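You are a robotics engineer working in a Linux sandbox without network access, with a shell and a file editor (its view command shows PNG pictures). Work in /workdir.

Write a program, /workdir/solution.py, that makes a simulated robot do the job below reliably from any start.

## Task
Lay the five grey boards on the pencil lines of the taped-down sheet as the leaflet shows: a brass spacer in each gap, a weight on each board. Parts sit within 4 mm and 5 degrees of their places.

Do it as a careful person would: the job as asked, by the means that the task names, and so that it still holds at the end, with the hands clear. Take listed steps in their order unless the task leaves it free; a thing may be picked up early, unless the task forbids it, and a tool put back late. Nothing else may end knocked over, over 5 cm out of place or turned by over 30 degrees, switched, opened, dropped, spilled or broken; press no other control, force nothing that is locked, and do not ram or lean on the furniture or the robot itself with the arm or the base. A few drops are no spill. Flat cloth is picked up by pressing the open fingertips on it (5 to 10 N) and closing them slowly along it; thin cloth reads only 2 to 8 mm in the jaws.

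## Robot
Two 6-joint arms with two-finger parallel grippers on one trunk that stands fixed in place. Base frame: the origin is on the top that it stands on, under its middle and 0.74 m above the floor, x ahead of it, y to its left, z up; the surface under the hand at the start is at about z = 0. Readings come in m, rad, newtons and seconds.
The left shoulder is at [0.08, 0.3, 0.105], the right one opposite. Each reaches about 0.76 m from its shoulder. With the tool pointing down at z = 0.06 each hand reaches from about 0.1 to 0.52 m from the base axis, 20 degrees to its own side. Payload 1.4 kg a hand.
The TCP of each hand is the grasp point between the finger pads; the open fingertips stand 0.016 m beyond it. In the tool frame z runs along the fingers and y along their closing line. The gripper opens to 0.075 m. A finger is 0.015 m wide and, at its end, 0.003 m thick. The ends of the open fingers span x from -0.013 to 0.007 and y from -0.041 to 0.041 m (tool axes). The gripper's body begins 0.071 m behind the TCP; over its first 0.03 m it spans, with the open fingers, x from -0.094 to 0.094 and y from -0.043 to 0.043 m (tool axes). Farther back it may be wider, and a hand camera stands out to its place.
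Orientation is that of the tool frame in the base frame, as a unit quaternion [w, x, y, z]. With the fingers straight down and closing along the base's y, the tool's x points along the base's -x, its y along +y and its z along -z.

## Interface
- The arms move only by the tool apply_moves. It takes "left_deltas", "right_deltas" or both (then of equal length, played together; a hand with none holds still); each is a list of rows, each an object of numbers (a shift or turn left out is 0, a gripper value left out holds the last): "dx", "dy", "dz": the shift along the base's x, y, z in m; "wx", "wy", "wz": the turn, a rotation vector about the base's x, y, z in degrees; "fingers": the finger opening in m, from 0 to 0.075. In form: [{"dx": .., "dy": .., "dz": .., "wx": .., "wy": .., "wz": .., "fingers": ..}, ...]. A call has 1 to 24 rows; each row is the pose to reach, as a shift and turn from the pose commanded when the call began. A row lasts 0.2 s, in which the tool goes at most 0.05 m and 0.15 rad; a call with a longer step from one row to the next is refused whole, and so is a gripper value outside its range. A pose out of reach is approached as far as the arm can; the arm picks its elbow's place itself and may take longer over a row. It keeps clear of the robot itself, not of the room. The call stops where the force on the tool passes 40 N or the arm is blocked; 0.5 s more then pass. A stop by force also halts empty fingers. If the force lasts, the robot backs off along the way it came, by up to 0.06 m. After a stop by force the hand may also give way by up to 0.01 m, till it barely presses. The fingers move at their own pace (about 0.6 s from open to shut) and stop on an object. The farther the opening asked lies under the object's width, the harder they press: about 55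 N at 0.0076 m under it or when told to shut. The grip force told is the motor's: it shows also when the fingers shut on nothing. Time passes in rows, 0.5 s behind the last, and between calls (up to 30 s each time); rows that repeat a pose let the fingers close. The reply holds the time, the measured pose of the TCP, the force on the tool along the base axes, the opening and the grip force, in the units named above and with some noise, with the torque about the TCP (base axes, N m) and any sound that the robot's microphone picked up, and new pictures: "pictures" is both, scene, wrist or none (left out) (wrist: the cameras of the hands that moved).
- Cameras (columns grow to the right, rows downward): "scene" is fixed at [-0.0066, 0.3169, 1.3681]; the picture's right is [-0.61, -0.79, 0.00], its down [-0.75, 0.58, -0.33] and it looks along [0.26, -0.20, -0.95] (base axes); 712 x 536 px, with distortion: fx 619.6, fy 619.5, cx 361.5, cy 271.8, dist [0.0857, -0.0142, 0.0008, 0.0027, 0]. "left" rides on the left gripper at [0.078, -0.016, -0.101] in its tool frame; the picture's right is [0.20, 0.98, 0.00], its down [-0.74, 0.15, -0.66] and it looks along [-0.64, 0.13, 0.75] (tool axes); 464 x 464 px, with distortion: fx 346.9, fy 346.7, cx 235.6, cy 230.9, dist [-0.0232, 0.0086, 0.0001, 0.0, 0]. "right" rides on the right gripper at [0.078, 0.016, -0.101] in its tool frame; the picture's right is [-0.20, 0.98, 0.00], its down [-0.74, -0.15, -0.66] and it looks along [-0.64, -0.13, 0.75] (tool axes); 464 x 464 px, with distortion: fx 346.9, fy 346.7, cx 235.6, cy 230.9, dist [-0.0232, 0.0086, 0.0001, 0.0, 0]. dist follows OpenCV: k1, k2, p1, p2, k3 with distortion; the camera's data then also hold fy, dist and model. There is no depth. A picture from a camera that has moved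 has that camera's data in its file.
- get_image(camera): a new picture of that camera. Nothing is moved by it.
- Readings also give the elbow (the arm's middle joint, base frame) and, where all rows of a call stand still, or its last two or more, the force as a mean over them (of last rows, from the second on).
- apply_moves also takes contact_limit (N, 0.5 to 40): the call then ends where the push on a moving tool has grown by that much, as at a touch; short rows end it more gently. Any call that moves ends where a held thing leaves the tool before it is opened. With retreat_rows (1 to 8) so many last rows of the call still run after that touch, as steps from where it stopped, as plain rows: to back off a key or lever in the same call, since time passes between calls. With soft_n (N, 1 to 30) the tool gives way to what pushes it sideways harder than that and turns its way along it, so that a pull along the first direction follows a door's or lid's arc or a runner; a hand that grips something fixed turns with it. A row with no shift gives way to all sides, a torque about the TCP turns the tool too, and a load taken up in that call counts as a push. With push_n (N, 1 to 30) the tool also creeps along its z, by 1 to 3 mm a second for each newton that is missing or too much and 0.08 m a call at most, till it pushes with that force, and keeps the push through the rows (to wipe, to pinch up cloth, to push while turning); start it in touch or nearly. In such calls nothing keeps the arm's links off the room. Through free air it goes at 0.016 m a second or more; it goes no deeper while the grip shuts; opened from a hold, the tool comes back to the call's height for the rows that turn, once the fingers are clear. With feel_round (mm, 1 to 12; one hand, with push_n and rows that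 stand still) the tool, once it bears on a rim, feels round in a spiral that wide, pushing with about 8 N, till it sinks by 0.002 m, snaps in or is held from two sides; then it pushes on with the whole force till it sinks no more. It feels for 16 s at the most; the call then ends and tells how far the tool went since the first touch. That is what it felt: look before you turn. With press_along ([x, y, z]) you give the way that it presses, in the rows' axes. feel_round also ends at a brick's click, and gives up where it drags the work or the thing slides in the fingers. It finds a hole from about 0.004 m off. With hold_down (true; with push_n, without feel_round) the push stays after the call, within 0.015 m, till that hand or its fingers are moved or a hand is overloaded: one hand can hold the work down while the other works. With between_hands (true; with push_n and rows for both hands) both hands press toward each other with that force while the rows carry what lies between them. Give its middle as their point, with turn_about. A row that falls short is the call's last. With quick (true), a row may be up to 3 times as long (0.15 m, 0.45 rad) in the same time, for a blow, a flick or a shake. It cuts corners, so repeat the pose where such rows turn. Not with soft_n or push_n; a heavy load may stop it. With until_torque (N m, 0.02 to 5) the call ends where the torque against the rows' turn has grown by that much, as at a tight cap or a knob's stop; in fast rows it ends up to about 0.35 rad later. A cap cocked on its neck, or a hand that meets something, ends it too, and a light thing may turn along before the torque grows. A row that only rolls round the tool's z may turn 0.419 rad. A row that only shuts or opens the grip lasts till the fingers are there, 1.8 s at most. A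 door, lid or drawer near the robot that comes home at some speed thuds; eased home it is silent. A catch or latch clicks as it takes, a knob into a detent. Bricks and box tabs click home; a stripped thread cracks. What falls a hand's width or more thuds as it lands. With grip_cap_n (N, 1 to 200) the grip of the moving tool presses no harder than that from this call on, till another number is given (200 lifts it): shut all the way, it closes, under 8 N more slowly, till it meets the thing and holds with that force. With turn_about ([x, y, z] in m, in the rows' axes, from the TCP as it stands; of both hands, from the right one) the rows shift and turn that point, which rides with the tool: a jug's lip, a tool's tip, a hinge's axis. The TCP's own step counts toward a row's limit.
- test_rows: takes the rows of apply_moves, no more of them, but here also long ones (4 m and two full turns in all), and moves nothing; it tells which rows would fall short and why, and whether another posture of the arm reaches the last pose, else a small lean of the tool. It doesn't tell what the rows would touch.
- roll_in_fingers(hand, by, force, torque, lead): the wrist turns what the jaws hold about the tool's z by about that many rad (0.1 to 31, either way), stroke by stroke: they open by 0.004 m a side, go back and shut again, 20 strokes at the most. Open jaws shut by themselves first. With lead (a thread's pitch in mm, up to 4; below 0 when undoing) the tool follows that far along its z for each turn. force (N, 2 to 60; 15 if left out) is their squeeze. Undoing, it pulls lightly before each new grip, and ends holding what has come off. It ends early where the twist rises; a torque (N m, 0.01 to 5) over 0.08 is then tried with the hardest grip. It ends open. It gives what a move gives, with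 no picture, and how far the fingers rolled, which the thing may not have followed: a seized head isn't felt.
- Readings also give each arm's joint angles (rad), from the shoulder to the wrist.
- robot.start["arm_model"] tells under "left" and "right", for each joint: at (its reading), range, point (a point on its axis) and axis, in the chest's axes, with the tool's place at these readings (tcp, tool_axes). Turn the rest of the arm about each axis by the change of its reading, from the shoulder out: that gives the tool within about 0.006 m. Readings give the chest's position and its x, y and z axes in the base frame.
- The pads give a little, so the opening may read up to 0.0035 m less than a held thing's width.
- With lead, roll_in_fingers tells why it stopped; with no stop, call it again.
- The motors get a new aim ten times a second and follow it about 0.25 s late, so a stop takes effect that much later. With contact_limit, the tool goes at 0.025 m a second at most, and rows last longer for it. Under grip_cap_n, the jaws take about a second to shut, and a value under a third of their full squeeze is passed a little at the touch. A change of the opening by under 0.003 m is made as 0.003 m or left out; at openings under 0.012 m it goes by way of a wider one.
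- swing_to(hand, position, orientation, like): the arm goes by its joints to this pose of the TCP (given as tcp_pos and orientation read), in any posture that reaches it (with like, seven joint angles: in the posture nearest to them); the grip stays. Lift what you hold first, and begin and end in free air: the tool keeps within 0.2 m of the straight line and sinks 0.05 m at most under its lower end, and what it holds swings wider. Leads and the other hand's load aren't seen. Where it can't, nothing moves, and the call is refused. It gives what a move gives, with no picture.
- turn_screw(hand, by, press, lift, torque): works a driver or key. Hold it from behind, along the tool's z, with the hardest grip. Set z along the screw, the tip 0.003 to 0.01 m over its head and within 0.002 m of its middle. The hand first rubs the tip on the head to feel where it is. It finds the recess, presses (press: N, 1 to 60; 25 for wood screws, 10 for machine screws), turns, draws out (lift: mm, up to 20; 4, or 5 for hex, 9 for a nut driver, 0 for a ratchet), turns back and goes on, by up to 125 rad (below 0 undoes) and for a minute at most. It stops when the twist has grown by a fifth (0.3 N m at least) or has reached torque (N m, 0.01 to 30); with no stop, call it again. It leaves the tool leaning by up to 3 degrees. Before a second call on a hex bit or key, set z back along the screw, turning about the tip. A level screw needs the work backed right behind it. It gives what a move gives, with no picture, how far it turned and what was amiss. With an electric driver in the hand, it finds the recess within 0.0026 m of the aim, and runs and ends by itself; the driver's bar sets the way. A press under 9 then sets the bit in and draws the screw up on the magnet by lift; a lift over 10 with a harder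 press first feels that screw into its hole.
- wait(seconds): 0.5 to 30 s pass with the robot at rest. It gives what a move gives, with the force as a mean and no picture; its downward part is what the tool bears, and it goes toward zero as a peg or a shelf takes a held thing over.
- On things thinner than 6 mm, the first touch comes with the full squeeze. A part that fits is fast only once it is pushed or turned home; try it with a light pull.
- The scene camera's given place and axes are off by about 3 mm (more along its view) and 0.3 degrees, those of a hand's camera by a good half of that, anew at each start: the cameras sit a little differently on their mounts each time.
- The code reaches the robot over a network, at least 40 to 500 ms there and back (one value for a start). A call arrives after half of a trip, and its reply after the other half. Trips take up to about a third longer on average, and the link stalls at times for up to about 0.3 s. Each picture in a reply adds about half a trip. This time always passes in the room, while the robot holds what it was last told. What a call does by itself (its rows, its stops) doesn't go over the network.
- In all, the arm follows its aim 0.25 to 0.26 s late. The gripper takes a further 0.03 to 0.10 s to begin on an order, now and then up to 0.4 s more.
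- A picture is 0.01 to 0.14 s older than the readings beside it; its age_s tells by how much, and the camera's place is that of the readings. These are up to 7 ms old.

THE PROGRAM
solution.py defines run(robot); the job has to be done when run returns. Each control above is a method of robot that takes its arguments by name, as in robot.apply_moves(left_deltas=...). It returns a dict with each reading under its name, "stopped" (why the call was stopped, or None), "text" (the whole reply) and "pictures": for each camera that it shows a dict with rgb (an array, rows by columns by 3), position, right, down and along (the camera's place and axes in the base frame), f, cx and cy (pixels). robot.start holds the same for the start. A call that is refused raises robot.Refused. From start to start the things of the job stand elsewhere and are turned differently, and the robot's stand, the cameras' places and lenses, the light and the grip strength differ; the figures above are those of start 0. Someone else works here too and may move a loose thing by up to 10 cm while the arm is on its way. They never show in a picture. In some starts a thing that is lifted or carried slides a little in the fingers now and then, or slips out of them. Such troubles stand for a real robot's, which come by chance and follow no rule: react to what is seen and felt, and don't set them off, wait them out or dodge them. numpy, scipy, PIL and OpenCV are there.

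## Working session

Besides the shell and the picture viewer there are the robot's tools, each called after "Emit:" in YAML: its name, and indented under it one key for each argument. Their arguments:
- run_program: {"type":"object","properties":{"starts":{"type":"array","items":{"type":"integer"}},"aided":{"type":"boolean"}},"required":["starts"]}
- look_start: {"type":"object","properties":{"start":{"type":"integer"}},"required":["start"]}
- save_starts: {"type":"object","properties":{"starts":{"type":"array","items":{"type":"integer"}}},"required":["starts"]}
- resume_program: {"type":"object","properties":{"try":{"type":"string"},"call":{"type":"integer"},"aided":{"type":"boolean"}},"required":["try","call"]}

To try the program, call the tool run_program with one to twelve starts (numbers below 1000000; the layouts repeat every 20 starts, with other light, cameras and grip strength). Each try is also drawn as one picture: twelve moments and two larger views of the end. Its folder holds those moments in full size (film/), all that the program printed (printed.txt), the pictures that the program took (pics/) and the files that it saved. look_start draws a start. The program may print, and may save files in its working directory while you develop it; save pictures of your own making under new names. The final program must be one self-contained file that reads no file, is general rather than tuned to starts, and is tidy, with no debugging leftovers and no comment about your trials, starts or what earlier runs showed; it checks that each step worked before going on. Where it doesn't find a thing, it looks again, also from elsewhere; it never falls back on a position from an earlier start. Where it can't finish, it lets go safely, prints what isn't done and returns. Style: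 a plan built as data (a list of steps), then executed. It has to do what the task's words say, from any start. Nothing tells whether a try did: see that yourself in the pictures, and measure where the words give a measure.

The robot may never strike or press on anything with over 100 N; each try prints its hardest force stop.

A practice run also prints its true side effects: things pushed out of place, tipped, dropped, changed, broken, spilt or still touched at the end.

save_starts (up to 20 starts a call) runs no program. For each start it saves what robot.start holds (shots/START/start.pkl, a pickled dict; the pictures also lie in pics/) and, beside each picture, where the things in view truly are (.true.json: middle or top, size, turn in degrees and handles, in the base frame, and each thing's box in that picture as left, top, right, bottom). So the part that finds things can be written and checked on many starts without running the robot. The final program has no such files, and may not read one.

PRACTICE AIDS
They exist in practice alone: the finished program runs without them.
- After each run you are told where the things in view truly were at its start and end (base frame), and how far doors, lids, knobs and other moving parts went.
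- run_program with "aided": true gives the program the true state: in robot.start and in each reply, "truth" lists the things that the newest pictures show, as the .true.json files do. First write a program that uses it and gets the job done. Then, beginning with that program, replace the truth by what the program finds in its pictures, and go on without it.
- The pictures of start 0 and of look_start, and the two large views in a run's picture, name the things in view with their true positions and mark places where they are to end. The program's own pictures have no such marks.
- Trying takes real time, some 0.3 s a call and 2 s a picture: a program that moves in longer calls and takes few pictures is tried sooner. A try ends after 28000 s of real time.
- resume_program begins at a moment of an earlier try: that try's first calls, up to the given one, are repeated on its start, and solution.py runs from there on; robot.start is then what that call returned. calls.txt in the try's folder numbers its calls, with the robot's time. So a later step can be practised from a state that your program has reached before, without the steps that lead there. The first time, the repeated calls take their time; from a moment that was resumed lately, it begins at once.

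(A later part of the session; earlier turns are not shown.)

```bash
cd /workdir && cat src/p7_plan.py src/p6_look.py
```

```text
# ---------------------------------------------------------------- choosing how to move a thing

APPROACH, LIFT, RELAY_COST = 0.028, 0.022, 12
TIP_HALF_WIDTH = 7.2 * MM


@dataclass(eq=False)
class Grip:
    """A tool pose in a thing's frame, the width between the pads and the opening to come with."""
    tool: np.ndarray
    width: float
    opening: float
    cost: float


def from_above(point, lowest, yaw, pitch):
    """A tool pose aimed at a point, with the fingertips reaching down to a given height."""
    rotation = about(Z, yaw * DEG) @ about(Y, -pitch * DEG) @ DOWN
    tips = grid(FINGER[0, 3:], [0], FINGER[0, :1]) @ rotation[2]
    return pose(rotation, point + rotation[:, 2] * (lowest - point[2] - tips.min()) / rotation[2, 2])


def side_grips(kind, point, width, lowest):
    """Grips for a thing that lies on its side."""
    rest = kind.rests[-1]
    return [Grip(inverse(rest) @ from_above(carried(rest, point), lowest, yaw, pitch), width,
                 min(width + 0.022, WIDEST), 6 + (pitch / 25) ** 2)
            for yaw in (-90, 90) for pitch in range(-45, 46, 15)]


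def weight_grips(kind):
    by_knob = [Grip(from_above(0.04 * Z, 0.03, 0, pitch), 0.018, 0.04, (pitch / 25) ** 2)
               for pitch in (-45, -30, -15, 0, 10, 20, 30, 38, 45, 50, 55, 60)]
    return by_knob + side_grips(kind, 0.016 * Z, kind.solids[0].size[0], 0.006)


def spacer_grips():
    ways = [(0, 0.012, 0.04, 0), (0, 0.012, 0.028, 3), (90, 0.026, 0.048, 6)]
    lowest = {pitch: np.interp(pitch, [35, 52], [0.008, 0.013])
              for pitch in (-40, -28, -18, -9, 0, 9, 18, 28, 36, 43, 48, 52)}
    square = [Grip(from_above(0.018 * Z, low, yaw, pitch), width, opening, cost + (pitch / 25) ** 2)
              for yaw, width, opening, cost in ways for pitch, low in lowest.items()]
    askew = [Grip(from_above(0.018 * Z, lowest[pitch], yaw, pitch), 0.02, 0.048,
                  20 + 20 * abs(np.sin(2 * yaw * DEG)))
             for yaw in (-75, -60, -45, -30, -15, 15, 30, 45, 60, 75) for pitch in (43, 48, 52)]
    return square + askew + side_grips(SPACER, 0.0175 * Z, 0.026, 0.002)


def edge_grips():
    return [Grip(from_above(along * X, -0.005, 0, pitch), WALL_HEIGHT, 0.066,
                 (pitch / 15) ** 2 + (along / 0.015) ** 2)
            for along in (-0.03, -0.015, 0, 0.015, 0.03) for pitch in range(-30, 41, 10)]


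def face_grips():
    return [Grip(pose(about(Z, lean * DEG) @ about(X, (90 + askew) * DEG), [along, FLOOR_SIZE[1] / 2 - 0.003, 0]),
                 BOARD, 0.04, (lean / 25) ** 2 + (along / 0.02) ** 2 + askew ** 2 / 4)
            for along in np.linspace(-0.048, 0.048, 5) for lean in range(-50, 51, 10) for askew in (-7, -4, 0, 4, 7)]


def pushing_grips(kind, outward):
    """Both fingertips on the ground, touching the edge of a flat board that faces some way.

    They stand nearly upright, for slanting fingers would ride up on the board.
    """
    half, span = np.abs([outward, np.cross(outward, Z)]) @ kind.solids[0].size * [0.5, 1]
    opening, grips = min(span - 0.014, WIDEST), []
    for flip, pitch in ((0, 0), (0, 7), (0, 14), (0, 20), (180, 0), (180, 4)):
        tool = from_above(0 * X, -BOARD / 2, np.arctan2(outward[1], outward[0]) / DEG + flip, pitch)
        tip = carried(tool, FINGER[0, 0] * Z)
        grips.append(Grip(shift((half + TIP_HALF_WIDTH - tip @ outward) * outward) @ tool,
                          opening, opening, (pitch / 12) ** 2 + flip / 60))
    return grips


def fitting(kind, grips):
    """The grips in which the open hand is clear of the thing itself."""
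    def away(grip):
        points = carried(grip.tool, hand_balls(grip.opening)[:, :3])
        return min(solid.distance(points).min() for solid in kind.solids)

    return [grip for grip in grips if away(grip) > 0.001]


GRIPS = {kind: fitting(kind, grips) for kind, grips in [
    (LARGE_WEIGHT, weight_grips(LARGE_WEIGHT)), (SMALL_WEIGHT, weight_grips(SMALL_WEIGHT)),
    (SPACER, spacer_grips()), (LONG_WALL, edge_grips()), (SHORT_WALL, edge_grips()), (FLOOR, face_grips())]}


def access(room, arm, tools, openings, thing):
    """What it costs an arm to come in to tool poses and to rise from them."""
    low = (thing.kind.stuff == "card") & (tools[..., 2, 3] < 0.08)
    tools = shift(np.multiply.outer(0.006 * low, Z)) @ tools
    inner, outer, upper = (arm.solve(frames) for frames in
                           (tools, tools @ shift(0, 0, -0.018), shift(0, 0, LIFT) @ tools))
    slack = np.min([inner[1], outer[1], upper[1]], axis=0)
    costs, openings = np.full(slack.shape, np.inf), np.broadcast_to(openings, slack.shape)
    for opening in np.unique(openings[slack > 0.015]):
        chosen = (slack > 0.015) & (openings == opening)
        risks = [room.risk(arm, joints[chosen], opening, ignore=thing) for joints, _ in (inner, outer)]
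        costs[chosen] = np.maximum(*risks) + 0.3 / slack[chosen]
    return np.where(costs < TOUCH, costs, np.inf)


def grip_costs(room, arm, thing, frames, grips, letting_go=False):
    """For each pose of a thing and each grip, the least cost and the tool pose that has it."""
    tools = (np.asarray(frames)[:, None] @ thing.kind.symmetries)[:, :, None] @ [g.tool for g in grips]
    if letting_go:
        costs = access(room, arm, tools, [release_opening(thing.kind, g.width) for g in grips], thing)
    else:
        costs = access(room, arm, tools, [g.opening for g in grips], thing)
        costs += [g.cost for g in grips]
    best = costs.argmin(1)[:, None]
    return costs.min(1), np.take_along_axis(tools, best[..., None, None], 1)[:, 0]


def release_opening(kind, width):
    return min(width + (0.005 if kind.stuff == "card" else 0.01), WIDEST)


def set_downs(kind, goal, exact=True):
    """Poses in which a thing may be let go so that it comes to lie at a goal, with their costs.

    The floor board is set on one edge; what is only parked may rock upright by itself.
    """
    if kind is FLOOR:
        rims = [goal[:3, :3] @ (way * [*FLOOR_SIZE, 0]) / 2 for way in (X, Y, -X, -Y)]
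        tilts = [(rim, angle) for rim in rims for angle in (24, 30)]
    elif kind is SPACER and not exact and goal[2, 2] > 0.9:
        tilts = [(goal[:3, 1] * sign * 0.006, angle) for sign, angle in ((1, 0), (1, 25), (-1, 25))]
    else:
        return goal[None], np.zeros(1)
    frames = [turned(goal, goal[:3, 3] + rim, about(unit(np.cross(Z, rim)), angle * DEG)) for rim, angle in tilts]
    return np.array(frames), np.array([angle / 4 for _, angle in tilts])


def drop_costs(room, arm, thing, goal, grips, exact=True):
    frames, extra = set_downs(thing.kind, goal, exact)
    return (grip_costs(room, arm, thing, frames, grips, True)[0] + extra[:, None]).min(0)


def relay_spots(room, thing, lying):
    """Free places on the corners of the sheet, where a thing can be parked and taken anew."""
    yaws = range(0, 360, 45) if lying else range(0, 180, 30 if thing.kind is SPACER else 180)
    spots = pose(place=grid([-0.108, 0.108], [-0.105, 0.105], [0]))[:, None] @ pose(about(Z, np.array(yaws) * DEG))
    others = [other.middle for other in room.things if other is not thing and not other.laid]
    return [spot @ thing.kind.rests[-lying] for spot in room.sheet @ spots.reshape(-1, 4, 4)
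            if all(length(middle - spot[:3, 3]) > 0.075 for middle in others)]


@dataclass
class Move:
    """Which arm takes which thing how, and where it puts it; `final` unless it is only parked."""
    cost: float
    arm: Arm
    thing: Thing
    grip: Grip
    tool: np.ndarray
    goal: np.ndarray
    final: bool


def best_move(room, arms, things, goal, whim):
    """The easiest way to bring one of some like things to a goal, or nearer to it.

    `whim(count)` gives small chance costs, so that what went wrong is not tried again and again.
    """
    model, moves = things[0], []
    grips = GRIPS[model.kind]
    picks = {(arm, thing): grip_costs(room, arm, thing, [thing.pose], grips) for arm in arms for thing in things}
    to_go = {arm: np.full(len(grips), np.inf) for arm in arms}

    def offer(target, further):
        for arm in arms:
            drops = drop_costs(room, arm, model, target, grips, target is goal) + further
            to_go[arm] = np.minimum(to_go[arm], drops)
            for thing in things:
                costs, tools = picks[arm, thing]
                total = costs[0] + drops + whim(len(grips))
                best = total.argmin()
                moves.append(Move(total[best], arm, thing, grips[best], tools[0, best], target, target is goal))

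    offer(goal, 0)
    ideal = min(costs.min() for costs, _ in picks.values()) + min(costs.min() for costs in to_go.values())
    for lying, bearable in ((0, ideal + RELAY_COST), (1, 80)):
        if model.kind.stuff != "card" and min(move.cost for move in moves) > bearable and ideal < np.inf:
            spots = relay_spots(room, model, lying)
            onward = [(grip_costs(room, arm, model, spots, grips)[0] + to_go[arm]).min(1) for arm in arms]
            onward = np.min(onward, axis=0) + RELAY_COST
            for index in np.argsort(onward)[:np.isfinite(onward).sum()]:
                offer(spots[index], onward[index])
    move = min(moves, key=lambda move: move.cost)
    if move.cost == np.inf:
        raise Trouble(f"no way was found to move a {model.kind.name}")
    return move


# ---------------------------------------------------------------- looking

GAZE_ANGLE = 21 * DEG
GAZE = about(Y, -GAZE_ANGLE) @ Z  # from the camera past the fingertips, in tool axes
SIGHTINGS = 10


def gazes(arm, targets, distances, bearings, slants, twists=(0,)):
    """Reachable postures that show points from these distances, bearings, slants and twists.

    The bearing is reckoned from the way out of the arm's foot, the slant from straight down.
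    """
    index, distance, bearing, slant, twist = grid(range(len(targets)), distances, bearings, slants, twists).T
    target = np.asarray(targets)[index.astype(int)]
    out = target - arm.foot[:3, 3]
    hand = (about(Z, np.arctan2(out[:, 1], out[:, 0]) + bearing * DEG)
            @ about(Y, GAZE_ANGLE - slant * DEG) @ DOWN @ about(GAZE, twist * DEG))
    place = target - distance[:, None] * (hand @ GAZE) - hand @ arm.mount()[:3, 3]
    joints, room = arm.solve(pose(hand, place))
    return joints[room > 0.08]


def calibrate(room, arm):
    """Learn an arm's errors from the pencil lines, seen from postures far apart."""
    joints = gazes(arm, [room.sheet[:3, 3]], (0.25, 0.3, 0.36, 0.42), range(-60, 61, 20),
                   range(25, 61, 8), range(-90, 91, 30))
    risks = room.risk(arm, joints, WIDEST, margin=0.08)
    joints = joints[risks < risks.min() + 2]
    novelty, whites = 3 - 0.1 * length(joints - joints.mean(0)), []
    chance = np.random.default_rng(0)
    for _ in range(2 * SIGHTINGS):
        goal = joints[novelty.argmax()]
        novelty = np.minimum(novelty, length((joints - goal) * [1.5, 1, 1, 1, 1, 0.6]))
        try:
            travel(room, arm, goal)
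        except NoWay:
            continue
        view = hand_view(arm)
        draws = chance.multivariate_normal(arm.errors.ravel(), arm.doubt,
                                           6 if len(arm.sightings) > 3 else 40)
        guesses = [view.camera @ inverse(arm.camera_at(arm.joints, 0, errors.reshape(-1, 6)))
                   @ room.sheet for errors in draws]
        seen = fit_lines(view, [room.sheet] + guesses)
        if seen is not None:
            arm.calibrate(room.sheet @ inverse(seen) @ view.camera)
            whites.append(paper_white(view, seen))
        if len(arm.sightings) >= SIGHTINGS and whites:
            arm.white, arm.sight = np.median(whites, axis=0), view.but(camera=np.eye(4))
            return
    raise Trouble(f"the {arm.name} hand could not make out the pencil lines")


def park(room, arm):
    if length(arm.joints - rest_posture(arm)) > 0.1:
        travel(room, arm, rest_posture(arm), WIDEST)


def survey(room, arm, spots, needs, distances, chance):
    """Views that show spots from several sides, as often as each needs; `needs` is used up."""
    targets = chance.choice(len(spots), 90, p=needs / needs.sum())
    targets = spots[targets] + chance.normal(0, 0.015, (90, 3)) * [1, 1, 0]
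    joints = gazes(arm, targets, distances, (-45, -20, 5, 30) + chance.uniform(0, 15, 4), (18, 32, 46, 58))
    cameras = arm.tool_at(joints) @ arm.mount()
    rays = spots + 0.02 * Z - cameras[:, None, :3, 3]
    sight = arm.sight.shows(rays @ cameras[:, :3, :3])
    rays, away = unit(rays), length(rays)
    worth = sight * np.minimum(distances[-1] / away, 1) ** 2 * np.clip(-1.5 * rays[..., 2], 0, 1)
    views = []
    for _ in range(18 * bool(len(joints))):
        gains = np.minimum(worth, needs).sum(1)
        best = np.argsort(-gains)[:60]
        gains = gains[best] / (1 + room.risk(arm, joints[best], WIDEST, margin=0.04) / 3)
        if gains.max() < 2:
            break
        chosen = best[gains.argmax()]
        try:
            travel(room, arm, joints[chosen], WIDEST)
        except NoWay:
            worth[length(joints - joints[chosen]) < 0.3] = 0
            continue
        views.append(hand_view(arm))
        carve(room, views[-1])
        needs -= np.minimum(worth[chosen], needs)
        worth *= np.minimum(length(rays - rays[chosen]) / 0.35, 1) ** (worth[chosen] > 0)
    return views


def look_round(room, arms, spots, needs, distances, chance):
    """Survey spots, each with the nearer arm, and take stock of what is there."""
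    away = np.array([length(spots - arm.foot[:3, 3]) + 0.08 * arm.side for arm in arms])
    views = []
    for index, arm in enumerate(arms):
        own = needs * (away.argmin(0) == index)
        if own.sum() > 0.15 * min(needs.sum(), 50):
            park(room, arms[1 - index])
            views += survey(room, arm, spots, own, distances, chance)
    take_stock(room, views, spots[needs > 0])


def search(room, arms, kinds, thoroughness, chance):
    """Look for things where the scene camera shows their like (0), hides the table (1), or all over (2)."""
    for arm in arms:
        park(room, arm)
    scene = scene_view(arms, room.white)
    carve(room, scene)
    scene = scene.past(room.things)
    spots = carried(room.sheet, grid(np.arange(TABLE_NEAR + 0.02, TABLE_FAR - 0.01, 0.03),
                                     np.arange(TABLE_LEFT - 0.04, -0.75, -0.03), [-SHEET_HEIGHT]))
    away = np.min([length(spots - arm.foot[:3, 3]) for arm in arms], axis=0)
    spots = spots[(away > 0.08) & (away < 0.72) & (spots[:, 0] > -0.08) & (spots[:, 1] > -0.62)]
    patches = spots[:, None] + grid(*[np.linspace(-0.018, 0.018, 7)] * 2, [0.02])
    likely = scene.shows(patches, np.any([scene.stuff[kind.stuff] for kind in kinds], 0)).mean(1) > 0.08
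    hidden = scene.shows(patches, scene.stuff["table"]).mean(1) < 0.7
    needs = np.where(likely, 1.8, 0.8 * np.maximum(thoroughness + hidden - 1, 0))
    if needs.any():
        look_round(room, arms, spots, needs, (0.26, 0.33), chance)


def sight(room, arm):
    """A view from the hand, and the pose that takes true places to those the arm reckons with.

    Over the sheet, the pencil lines and the laid boards tell where the camera truly is.
    """
    view = hand_view(arm)
    if not room.ground(arm.tool[:3, 3]) and not view.shows(room.sheet[:3, 3]):
        return view.but(doubt=0.7 * MM), np.eye(4)
    bare = view.past(room.things)
    boards = [(thing, *unblocked(room, [view], thing)) for thing in room.things if thing.laid and thing.flat]

    def measure(sheet, radius):
        pixels = max(view.pixels_for(radius, arm.tool[:3, 3]), 2.0)
        parts = [line_misses(bare, sheet, round(pixels))]
        for board, own in boards:
            frame = sheet @ inverse(room.sheet) @ board.pose
            parts.append(outline_misses(own, board.kind, frame, round(pixels), sheet[:3, 3])[:3])
        slopes, misses, found = (np.concatenate(column) for column in zip(*parts))
        return slopes, misses, trusted(misses, found, pixels)

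    radii = np.array([3.5, 3, 2, 1.5, 0, 0, 0]) * MM
    drift = refine(room.sheet, measure, [0.3 * DEG] * 3 + [1.5 * MM] * 3, radii)[0] @ inverse(room.sheet)
    return view.but(camera=inverse(drift) @ view.camera, doubt=0.25 * MM), drift


def vantages(room, arm, thing, tool):
    """Two postures that show a thing well from different sides; the second is near a tool pose."""
    back, tilt, swing = grid((0.03, 0.055, 0.08, 0.11), np.arange(-24, 37, 12) * DEG,
                             np.arange(-24, 25, 12) * DEG).T
    out = unit((thing.middle - arm.foot[:3, 3]) * [1, 1, 0])
    rotations = turn(np.outer(tilt, np.cross(out, Z)) + np.outer(swing, out))
    tools = turned(tool @ shift(np.outer(-back, Z)), tool[:3, 3], rotations)
    joints, slack = arm.solve(tools)
    cameras = tools @ arm.mount()
    rays = unit(thing.middle - cameras[:, :3, 3])
    shown = arm.sight.shows(carried(inverse(cameras), balls_on(thing.hulls())[:, :3])).mean(1)
    facing = np.abs(rays @ thing.pose[:3, 2]) if thing.kind.stuff == "card" else 1
    costs = (room.risk(arm, joints, WIDEST) + TOUCH * (slack < 0.04) + 15 * (1 - shown)
             + 40 * np.maximum(0.45 - facing, 0) + 50 * back + 6 * np.hypot(tilt, swing))
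    near = costs.argmin()
    far = (costs - 40 * back + 40 * np.maximum(0.3 - length(rays - rays[near]), 0)).argmin()
    return joints[[far, near]]


def locate(room, arm, thing, tool, reach=0.015, height=0.004):
    """Measure a thing closely from near a tool pose; gives the drift of the last look.

    A thing that is not there is struck from the room.
    """
    views, thing.laid = [], False
    for joints in vantages(room, arm, thing, tool):
        travel(room, arm, joints, WIDEST)
        view, drift = sight(room, arm)
        views.append(view)
    views[-1].doubt = 0.1 * MM
    frame, borne = fit(thing, unblocked(room, views, thing), rest_spread(thing.kind, height), reach)
    if borne < 0.5:
        room.things.remove(thing)
        raise Trouble(f"the {thing.kind.name} is not where it was thought to be")
    thing.pose, thing.measured = frame, True
    return drift
```

```bash
cd /workdir && cat src/p5_things.py
```

```text
# ---------------------------------------------------------------- the things

@dataclass(eq=False)
class Kind:
    """A sort of thing: its shape, and the poses in which it may rest over a spot of the table."""
    name: str
    solids: list
    mass: float
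    rests: list
    symmetries: np.ndarray

    @property
    def stuff(self):
        return self.solids[0].stuff

    @cached_property
    def core(self):
        """Points well inside the parts that are made of the thing's main stuff."""
        shares = grid(*[np.linspace(-0.4, 0.4, n) for n in (4, 3, 2)])
        return np.vstack([
            shares * solid.size * ([0.75, 0.75, 1] if solid.round else 1) + solid.corners.mean(0)
            for solid in self.solids if solid.stuff == self.stuff])


@dataclass(eq=False)
class Thing:
    """`measured`: seen closely since it was last touched; `laid`: and found to lie well."""
    kind: Kind
    pose: np.ndarray
    laid: bool = False
    measured: bool = False

    @property
    def middle(self):
        return carried(self.pose, self.kind.core.mean(0))

    @property
    def flat(self):
        return self.kind.stuff == "card" and abs(self.pose[2, 2]) > 0.95

    def hulls(self, frame=np.eye(4)):
        return [carried(frame @ self.pose, solid.corners) for solid in self.kind.solids]


def resting(solids, rotation, height=0.0):
    """The pose in which a turned shape stands over the origin."""
    corners = np.vstack([solid.corners for solid in solids]) @ rotation.T
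    middle = solids[0].corners.mean(0) @ rotation.T
    return pose(rotation, [-middle[0], -middle[1], height - corners[:, 2].min()])


def board_kind(name, x, y, rests):
    solids = [Solid((x, y, BOARD), -BOARD / 2, stuff="card")]
    return Kind(name, solids, 0.02, [resting(solids, *rest) for rest in rests],
                pose(turn(np.pi * np.array([0 * X, X, Y, Z]))))


def weight_kind(name, diameter, mass):
    solids = [Solid((diameter, diameter, 0.0256), 0, True, "iron", 0.7 * MM),
              Solid((0.0177, 0.0177, 0.0089), 0.0346, True, "brass", 0.5 * MM),
              Solid((0.01, 0.01, 0.009), 0.0256, True)]
    return Kind(name, solids, mass, [resting(solids, about(X, tilt * DEG)) for tilt in (0, 90)],
                pose(about(Z, np.arange(0, 360, 10) * DEG)))


def spacer_kind():
    solids = [Solid((0.0257, 0.0113, 0.0187), 0.004, stuff="brass", bevel=1.2 * MM),
              Solid((0.07, 0.0218, 0.0023), 0.002, stuff="brass", bevel=0.8 * MM),
              Solid((0.07, 0.0054, 0.002), 0, stuff="brass")]
    leans = [0 * X, 0.5 * X, 0.3 * Y, 105 * DEG * X]
    return Kind("spacer", solids, 0.08, [resting(solids, turn(lean)) for lean in leans],
                pose(about(Z, np.array([0, np.pi]))))


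FLAT, HOLDER_HEIGHT = np.eye(3), 0.025
FLOOR = board_kind("floor board", *FLOOR_SIZE, [(about(X, 90 * DEG), 0.006), (FLAT, 0)])
LONG_WALL = board_kind("long wall", FLOOR_SIZE[0], WALL_HEIGHT, [(FLAT, 0.02), (FLAT, 0)])
SHORT_WALL = board_kind("short wall", FLOOR_SIZE[1], WALL_HEIGHT, [(FLAT, 0.02), (FLAT, 0)])
LARGE_WEIGHT = weight_kind("large weight", 0.0515, 0.43)
SMALL_WEIGHT = weight_kind("small weight", 0.0294, 0.16)
SPACER = spacer_kind()
FAMILIES = [[LARGE_WEIGHT, SMALL_WEIGHT], [SPACER], [LONG_WALL, SHORT_WALL], [FLOOR]]


def by_face(kind, frame):
    """Whether a thing is known by the face that it shows: lying boards are, as their rims are dim."""
    return kind.stuff == "card" and abs(frame[2, 2]) > 0.3


def outline(view, kind, frame, spacing=5.0):
    """Points on a thing's outline in a view: for each stuff the points and outward normals."""
    rims, found = [], {}
    for solid in kind.solids:
        corners = solid.kernel
        if by_face(kind, frame):
            corners = corners[4:] if (view.place - frame[:3, 3]) @ frame[:3, 2] > 0 else corners[:4]
        corners = carried(frame, corners)
        pixels = view.project(corners)
        order = cv2.convexHull(pixels.astype(np.float32), returnPoints=False).ravel()
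        order = np.r_[order, order[0]]
        sides = np.diff(pixels[order], axis=0)
        rims.append((solid, corners[order], pixels[order], unit(sides)[:, ::-1] * [1, -1],
                     np.r_[0, np.cumsum(length(sides))]))
    lowest = HOLDER_HEIGHT if kind is FLOOR and not by_face(kind, frame) else -np.inf
    for solid, corners, pixels, normals, run in (rim for rim in rims if rim[0].stuff):
        stations = np.linspace(0, run[-1], int(np.clip(run[-1] / spacing, 16, 90)), endpoint=False)
        stations += stations[1] / 2
        normals = normals[np.clip(np.searchsorted(run, stations) - 1, 0, len(normals) - 1)]
        points = np.stack([np.interp(stations, run, column) for column in corners.T], -1)
        points += solid.bevel * normals @ view.camera[:3, :2].T
        spots, shown = view.project(points), points[:, 2] > lowest
        for other, _, rim, outward, _ in rims:
            if other is not solid and other.stuff != "iron":
                beyond = ((spots[:, None] - rim[:-1]) * outward).sum(-1).max(1)
                shown &= beyond > view.pixels_for(other.bevel, frame[:3, 3]) - 0.1
        found.setdefault(solid.stuff, []).append(np.c_[points, normals][shown])
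    return {stuff: np.vstack(rows) for stuff, rows in found.items()}


def seek_edges(view, stuff, pixels, normals, reach, innermost):
    """How far out along the normals a stuff ends, whether it does so, and where that can be seen."""
    offsets = np.arange(-reach - 4, reach + 4.1, 0.5 if reach < 5 else 1.0)
    scan = pixels[:, None] + offsets[:, None] * normals[:, None]
    span, rows = round(3 / (offsets[1] - offsets[0])), np.arange(len(pixels))
    free = ndimage.minimum_filter1d(view.on(view.free, scan), span + 1, axis=1)
    inside = np.cumsum(view.on(view.stuff[stuff], scan), axis=1) / span
    fall = np.zeros(inside.shape)
    fall[:, span:-span] = 2 * inside[:, span:-span] - inside[:, :-2 * span] - inside[:, 2 * span:]
    best = (fall * free - 0.4 * np.abs(offsets) / (reach + 4)).argmax(1)
    found, seen = (fall * free)[rows, best] > 0.45, free[:, len(offsets) // 2]
    if reach >= 5:
        return offsets[best] + 0.5, found, seen
    along = normals[:, None, ::-1] * [1, -1]
    colours = np.mean([sample(view.smooth, scan + k * along) for k in (-1.2, 0, 1.2)], axis=0)
    change = length(ndimage.gaussian_filter1d(colours, 1.2, axis=1, order=1, mode="nearest"))
    change *= np.abs(offsets - offsets[best, None]) < (5 if innermost else 3)
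    if innermost:
        crest = (change >= ndimage.maximum_filter1d(change, 3, axis=1)) & (change > 0.013)
        best, found = crest.argmax(1), found & crest.any(1)
    else:
        best = change.argmax(1)
    best = np.clip(best, 1, len(offsets) - 2)
    before, top, after = (change[rows, best + k] for k in (-1, 0, 1))
    fine = np.clip(0.5 * (after - before) / (2 * top - before - after + 1e-9), -1, 1)
    return offsets[best] + 0.5 * fine, found, seen


def outline_misses(view, kind, frame, reach, pivot):
    """For a thing's outline in a view: slopes, misses in pixels, found and seen."""
    parts = []
    for stuff, rows in outline(view, kind, frame).items():
        points, normals = rows[:, :3], rows[:, 3:]
        edges = seek_edges(view, stuff, view.project(points), normals, reach, by_face(kind, frame))
        parts.append((view.slopes(points, normals, pivot), *edges))
    return [np.concatenate(column) for column in zip(*parts)]


def trusted(misses, found, reach):
    """Weights for misses that were sought so many pixels far; large ones count little."""
    scale = max(0.4 * reach, 0.8)
    return found / (1 + (misses / scale) ** 2) ** 2 / scale ** 2 / 2


def fit(thing, views, spread, reach=0.012, pivot=None):
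    """Where a thing's outline fits views best, and the share of it that they bear out.

    It is sought up to `reach` away, and each view may be shifted by about its doubt.
    """
    start = shift(thing.pose[:3, 3] if pivot is None else pivot)
    body = inverse(start) @ thing.pose

    def misses_in(frame, radius, offsets):
        for view, offset in zip(views, np.reshape(offsets, (-1, 3))):
            pixels, moved = max(view.pixels_for(radius, frame[:3, 3]), 2.0), shift(offset) @ frame
            yield pixels, *outline_misses(view, thing.kind, moved @ body, round(pixels), moved[:3, 3])

    def measure(frame, radius, *offsets):
        parts = []
        for own, result in zip(np.eye(len(views)), misses_in(frame, radius, offsets)):
            pixels, slopes, misses, found, _ = result
            parts.append((np.hstack([slopes, np.kron(own, slopes[:, 3:])]), misses,
                          trusted(misses, found, pixels)))
        return [np.concatenate(column) for column in zip(*parts)]

    radii = [reach * share for share in (1, 1, 0.7, 0.5, 0.3, 0.2, 0.1)] + [0, 0]
    doubts = np.repeat([view.doubt for view in views], 3)
    frame, offsets = refine(start, measure, np.r_[spread, doubts], radii)
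    borne, in_sight = 0, 0.1
    for view, (_, _, misses, found, seen) in zip(views, misses_in(frame, 0, offsets)):
        scale = 0.9 + view.pixels_for(0.5 * MM, frame[:3, 3])
        borne += (found * seen * np.exp(-(misses / scale) ** 2 / 2)).mean()
        in_sight += seen.mean()
    return frame @ body, borne / in_sight


def rest_spread(kind, height=0.004):
    """How far a thing that was roughly found may be turned and shifted."""
    tilt = 0.3 if kind is SPACER else 0.03
    return np.array([tilt, tilt, 0.3, 0.02, 0.02, height])


def unblocked(room, views, thing):
    """The views without what other things cover of this one."""
    def nearer(view, other):
        if other.flat or thing.flat:
            return not other.flat
        return length(other.middle - view.place) < length(thing.middle - view.place)

    return [view.past([other for other in room.things if other is not thing and nearer(view, other)])
            for view in views]


def best_views(room, views, thing, count=3):
    """The nearest views that show most of a thing."""
    core = carried(thing.pose, thing.kind.core)
    views = unblocked(room, [view for view in views if view.shows(core).mean() > 0.4], thing)
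    worth = np.array([view.shows(core).mean() / length(view.place - thing.middle) for view in views])
    return [views[i] for i in np.argsort(-worth)[:count] if views[i].shows(core).mean() > 0.4]


def identify(room, family, spot, views):
    """The thing of a family that best explains the views near a spot, and how well it does."""
    span = 0.012 if family[0].stuff != "card" else 0.036
    base = spot * [1, 1, 0] + room.ground(spot) * Z
    shifts = pose(place=base + grid(*[np.linspace(-span, span, 7)] * 2, [0]))
    yaws = pose(about(Z, np.arange(0, 360, 15) * DEG))
    tries = []
    for kind in family:
        for rank, rest in enumerate(kind.rests[1:] if kind.stuff == "card" and base[2] else kind.rests):
            turns = yaws[:1 if kind.solids[0].round else 12] if rest[2, 2] > 0.999 else yaws
            frames = shifts[:, None] @ turns @ rest
            cores = carried(frames, kind.core)
            shares = sum(view.shows(cores, view.stuff[kind.stuff]).mean(-1) for view in views)
            shares -= length(frames[..., :2, 3] - spot[:2])
            for column in np.argsort(-shares.max(0))[:2]:
                guess = Thing(kind, frames[shares[:, column].argmax(), column])
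                frame, borne = fit(guess, views, rest_spread(kind))
                tries.append((borne - 0.03 * (rank > 0), Thing(kind, frame)))
    best = max(tries, key=lambda entry: entry[0])[1]
    for kind in family:
        frame, borne = fit(Thing(kind, best.pose), views, rest_spread(kind))
        tries.append((borne - 0.03, Thing(kind, frame)))
    return max(tries, key=lambda entry: entry[0])


def detect(room, family, views, spots):
    """Add to the room the things of a family that views show near some spots."""
    kind = family[0]
    xs, ys = (np.arange(column.min() - 0.04, column.max() + 0.04, 0.004) for column in spots.T[:2])
    points = grid(xs, ys, [0]).reshape(len(xs), len(ys), 3)
    wanted = KDTree(spots).query(points)[0] < 0.045
    points[..., 2] = room.ground(points) + carried(kind.rests[0], kind.core.mean(0))[2]
    votes, voters = np.zeros(points.shape[:2]), np.full(points.shape[:2], 3.0)
    for view in views:
        view = view.past([thing for thing in room.things
                          if thing.kind.stuff == kind.stuff or not thing.flat])
        pixels = view.project(points)
        say = view.on(view.free, pixels) / length(points - view.place) ** 2
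        votes += say * view.on(view.stuff[kind.stuff], pixels)
        voters += say
    votes = wanted * ndimage.gaussian_filter(votes / voters, 3 if kind.stuff == "card" else 1.2)
    for _ in range(16):
        peak = np.unravel_index(votes.argmax(), votes.shape)
        if votes[peak] < 0.3:
            break
        spot = points[peak]
        votes[length(points - spot) < (0.045 if kind.stuff == "card" else 0.022)] = 0
        near = [view for view in views if view.shows(spot, view.stuff[kind.stuff])]
        near = best_views(room, near, Thing(kind, shift(spot * [1, 1, 0]) @ kind.rests[0]))
        if not near:
            continue
        borne, thing = identify(room, family, spot, near)
        on_table = carried(inverse(room.sheet), thing.middle)[1] < TABLE_LEFT
        if borne > 0.5 and on_table and not any(overlap(thing, other) for other in room.things):
            room.things.append(thing)
            for solid in thing.kind.solids:
                votes[solid.distance(carried(inverse(thing.pose), points)) < 0.012] = 0


def overlap(thing, other):
    """Whether two things are too much in one place to be both there."""
    core = carried(inverse(other.pose) @ thing.pose, thing.kind.core)
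    away = np.min([solid.distance(core) for solid in other.kind.solids], axis=0)
    return (away < (0.008 if thing.kind.stuff == other.kind.stuff else 0)).mean() > 0.3


def take_stock(room, views, spots):
    """Bring the room's things up to date with views of the region round some spots.

    A laid part that seems to have moved is only marked, to be measured closely.
    """
    for thing in list(room.things):
        near = best_views(room, views, thing)
        if not near or length(spots - thing.middle * [1, 1, 0]).min() > 0.04:
            continue
        frame, borne = fit(thing, near, rest_spread(thing.kind, 0.002) / 2, 0.008)
        if thing.laid:
            corners = thing.kind.solids[0].corners * (not thing.kind.solids[0].round)
            moved = length((carried(frame, corners) - carried(thing.pose, corners))[:, :2]).max()
            thing.laid = thing.measured = borne > 0.45 and moved < 1.8 * MM
        elif borne < 0.45:
            room.things.remove(thing)
        else:
            thing.pose, thing.measured = frame, False
    for family in FAMILIES:
        detect(room, family, views, spots)
    for thing in room.things:
        local = carried(inverse(thing.pose), room.unseen)
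        room.clear_away(thing.kind.solids[0].distance(local) < 0.035)
    for view in views:
        carve(room, view)


def carve(room, view):
    """Mark as free the space through which a view shows the table or something low on it."""
    parts = ndimage.binary_dilation(view.stuff["wood"] | view.stuff["brass"] | view.stuff["iron"], iterations=3)
    hulls = [carried(room.sheet, rectangle(MAT, MAT))]
    hulls += [hull for thing in room.things for hull in thing.hulls() if hull[:, 2].max() < 0.06]
    low = view.stuff["table"] | parts | view.shadow(hulls, 4)
    low = (cv2.medianBlur(low.astype(np.uint8), 3) > 0) & view.free
    cells = room.unseen
    inside = view.on(ndimage.distance_transform_edt(low), view.project(cells))
    room.clear_away(inside > view.pixels_for(0.005 + view.doubt, cells))
```

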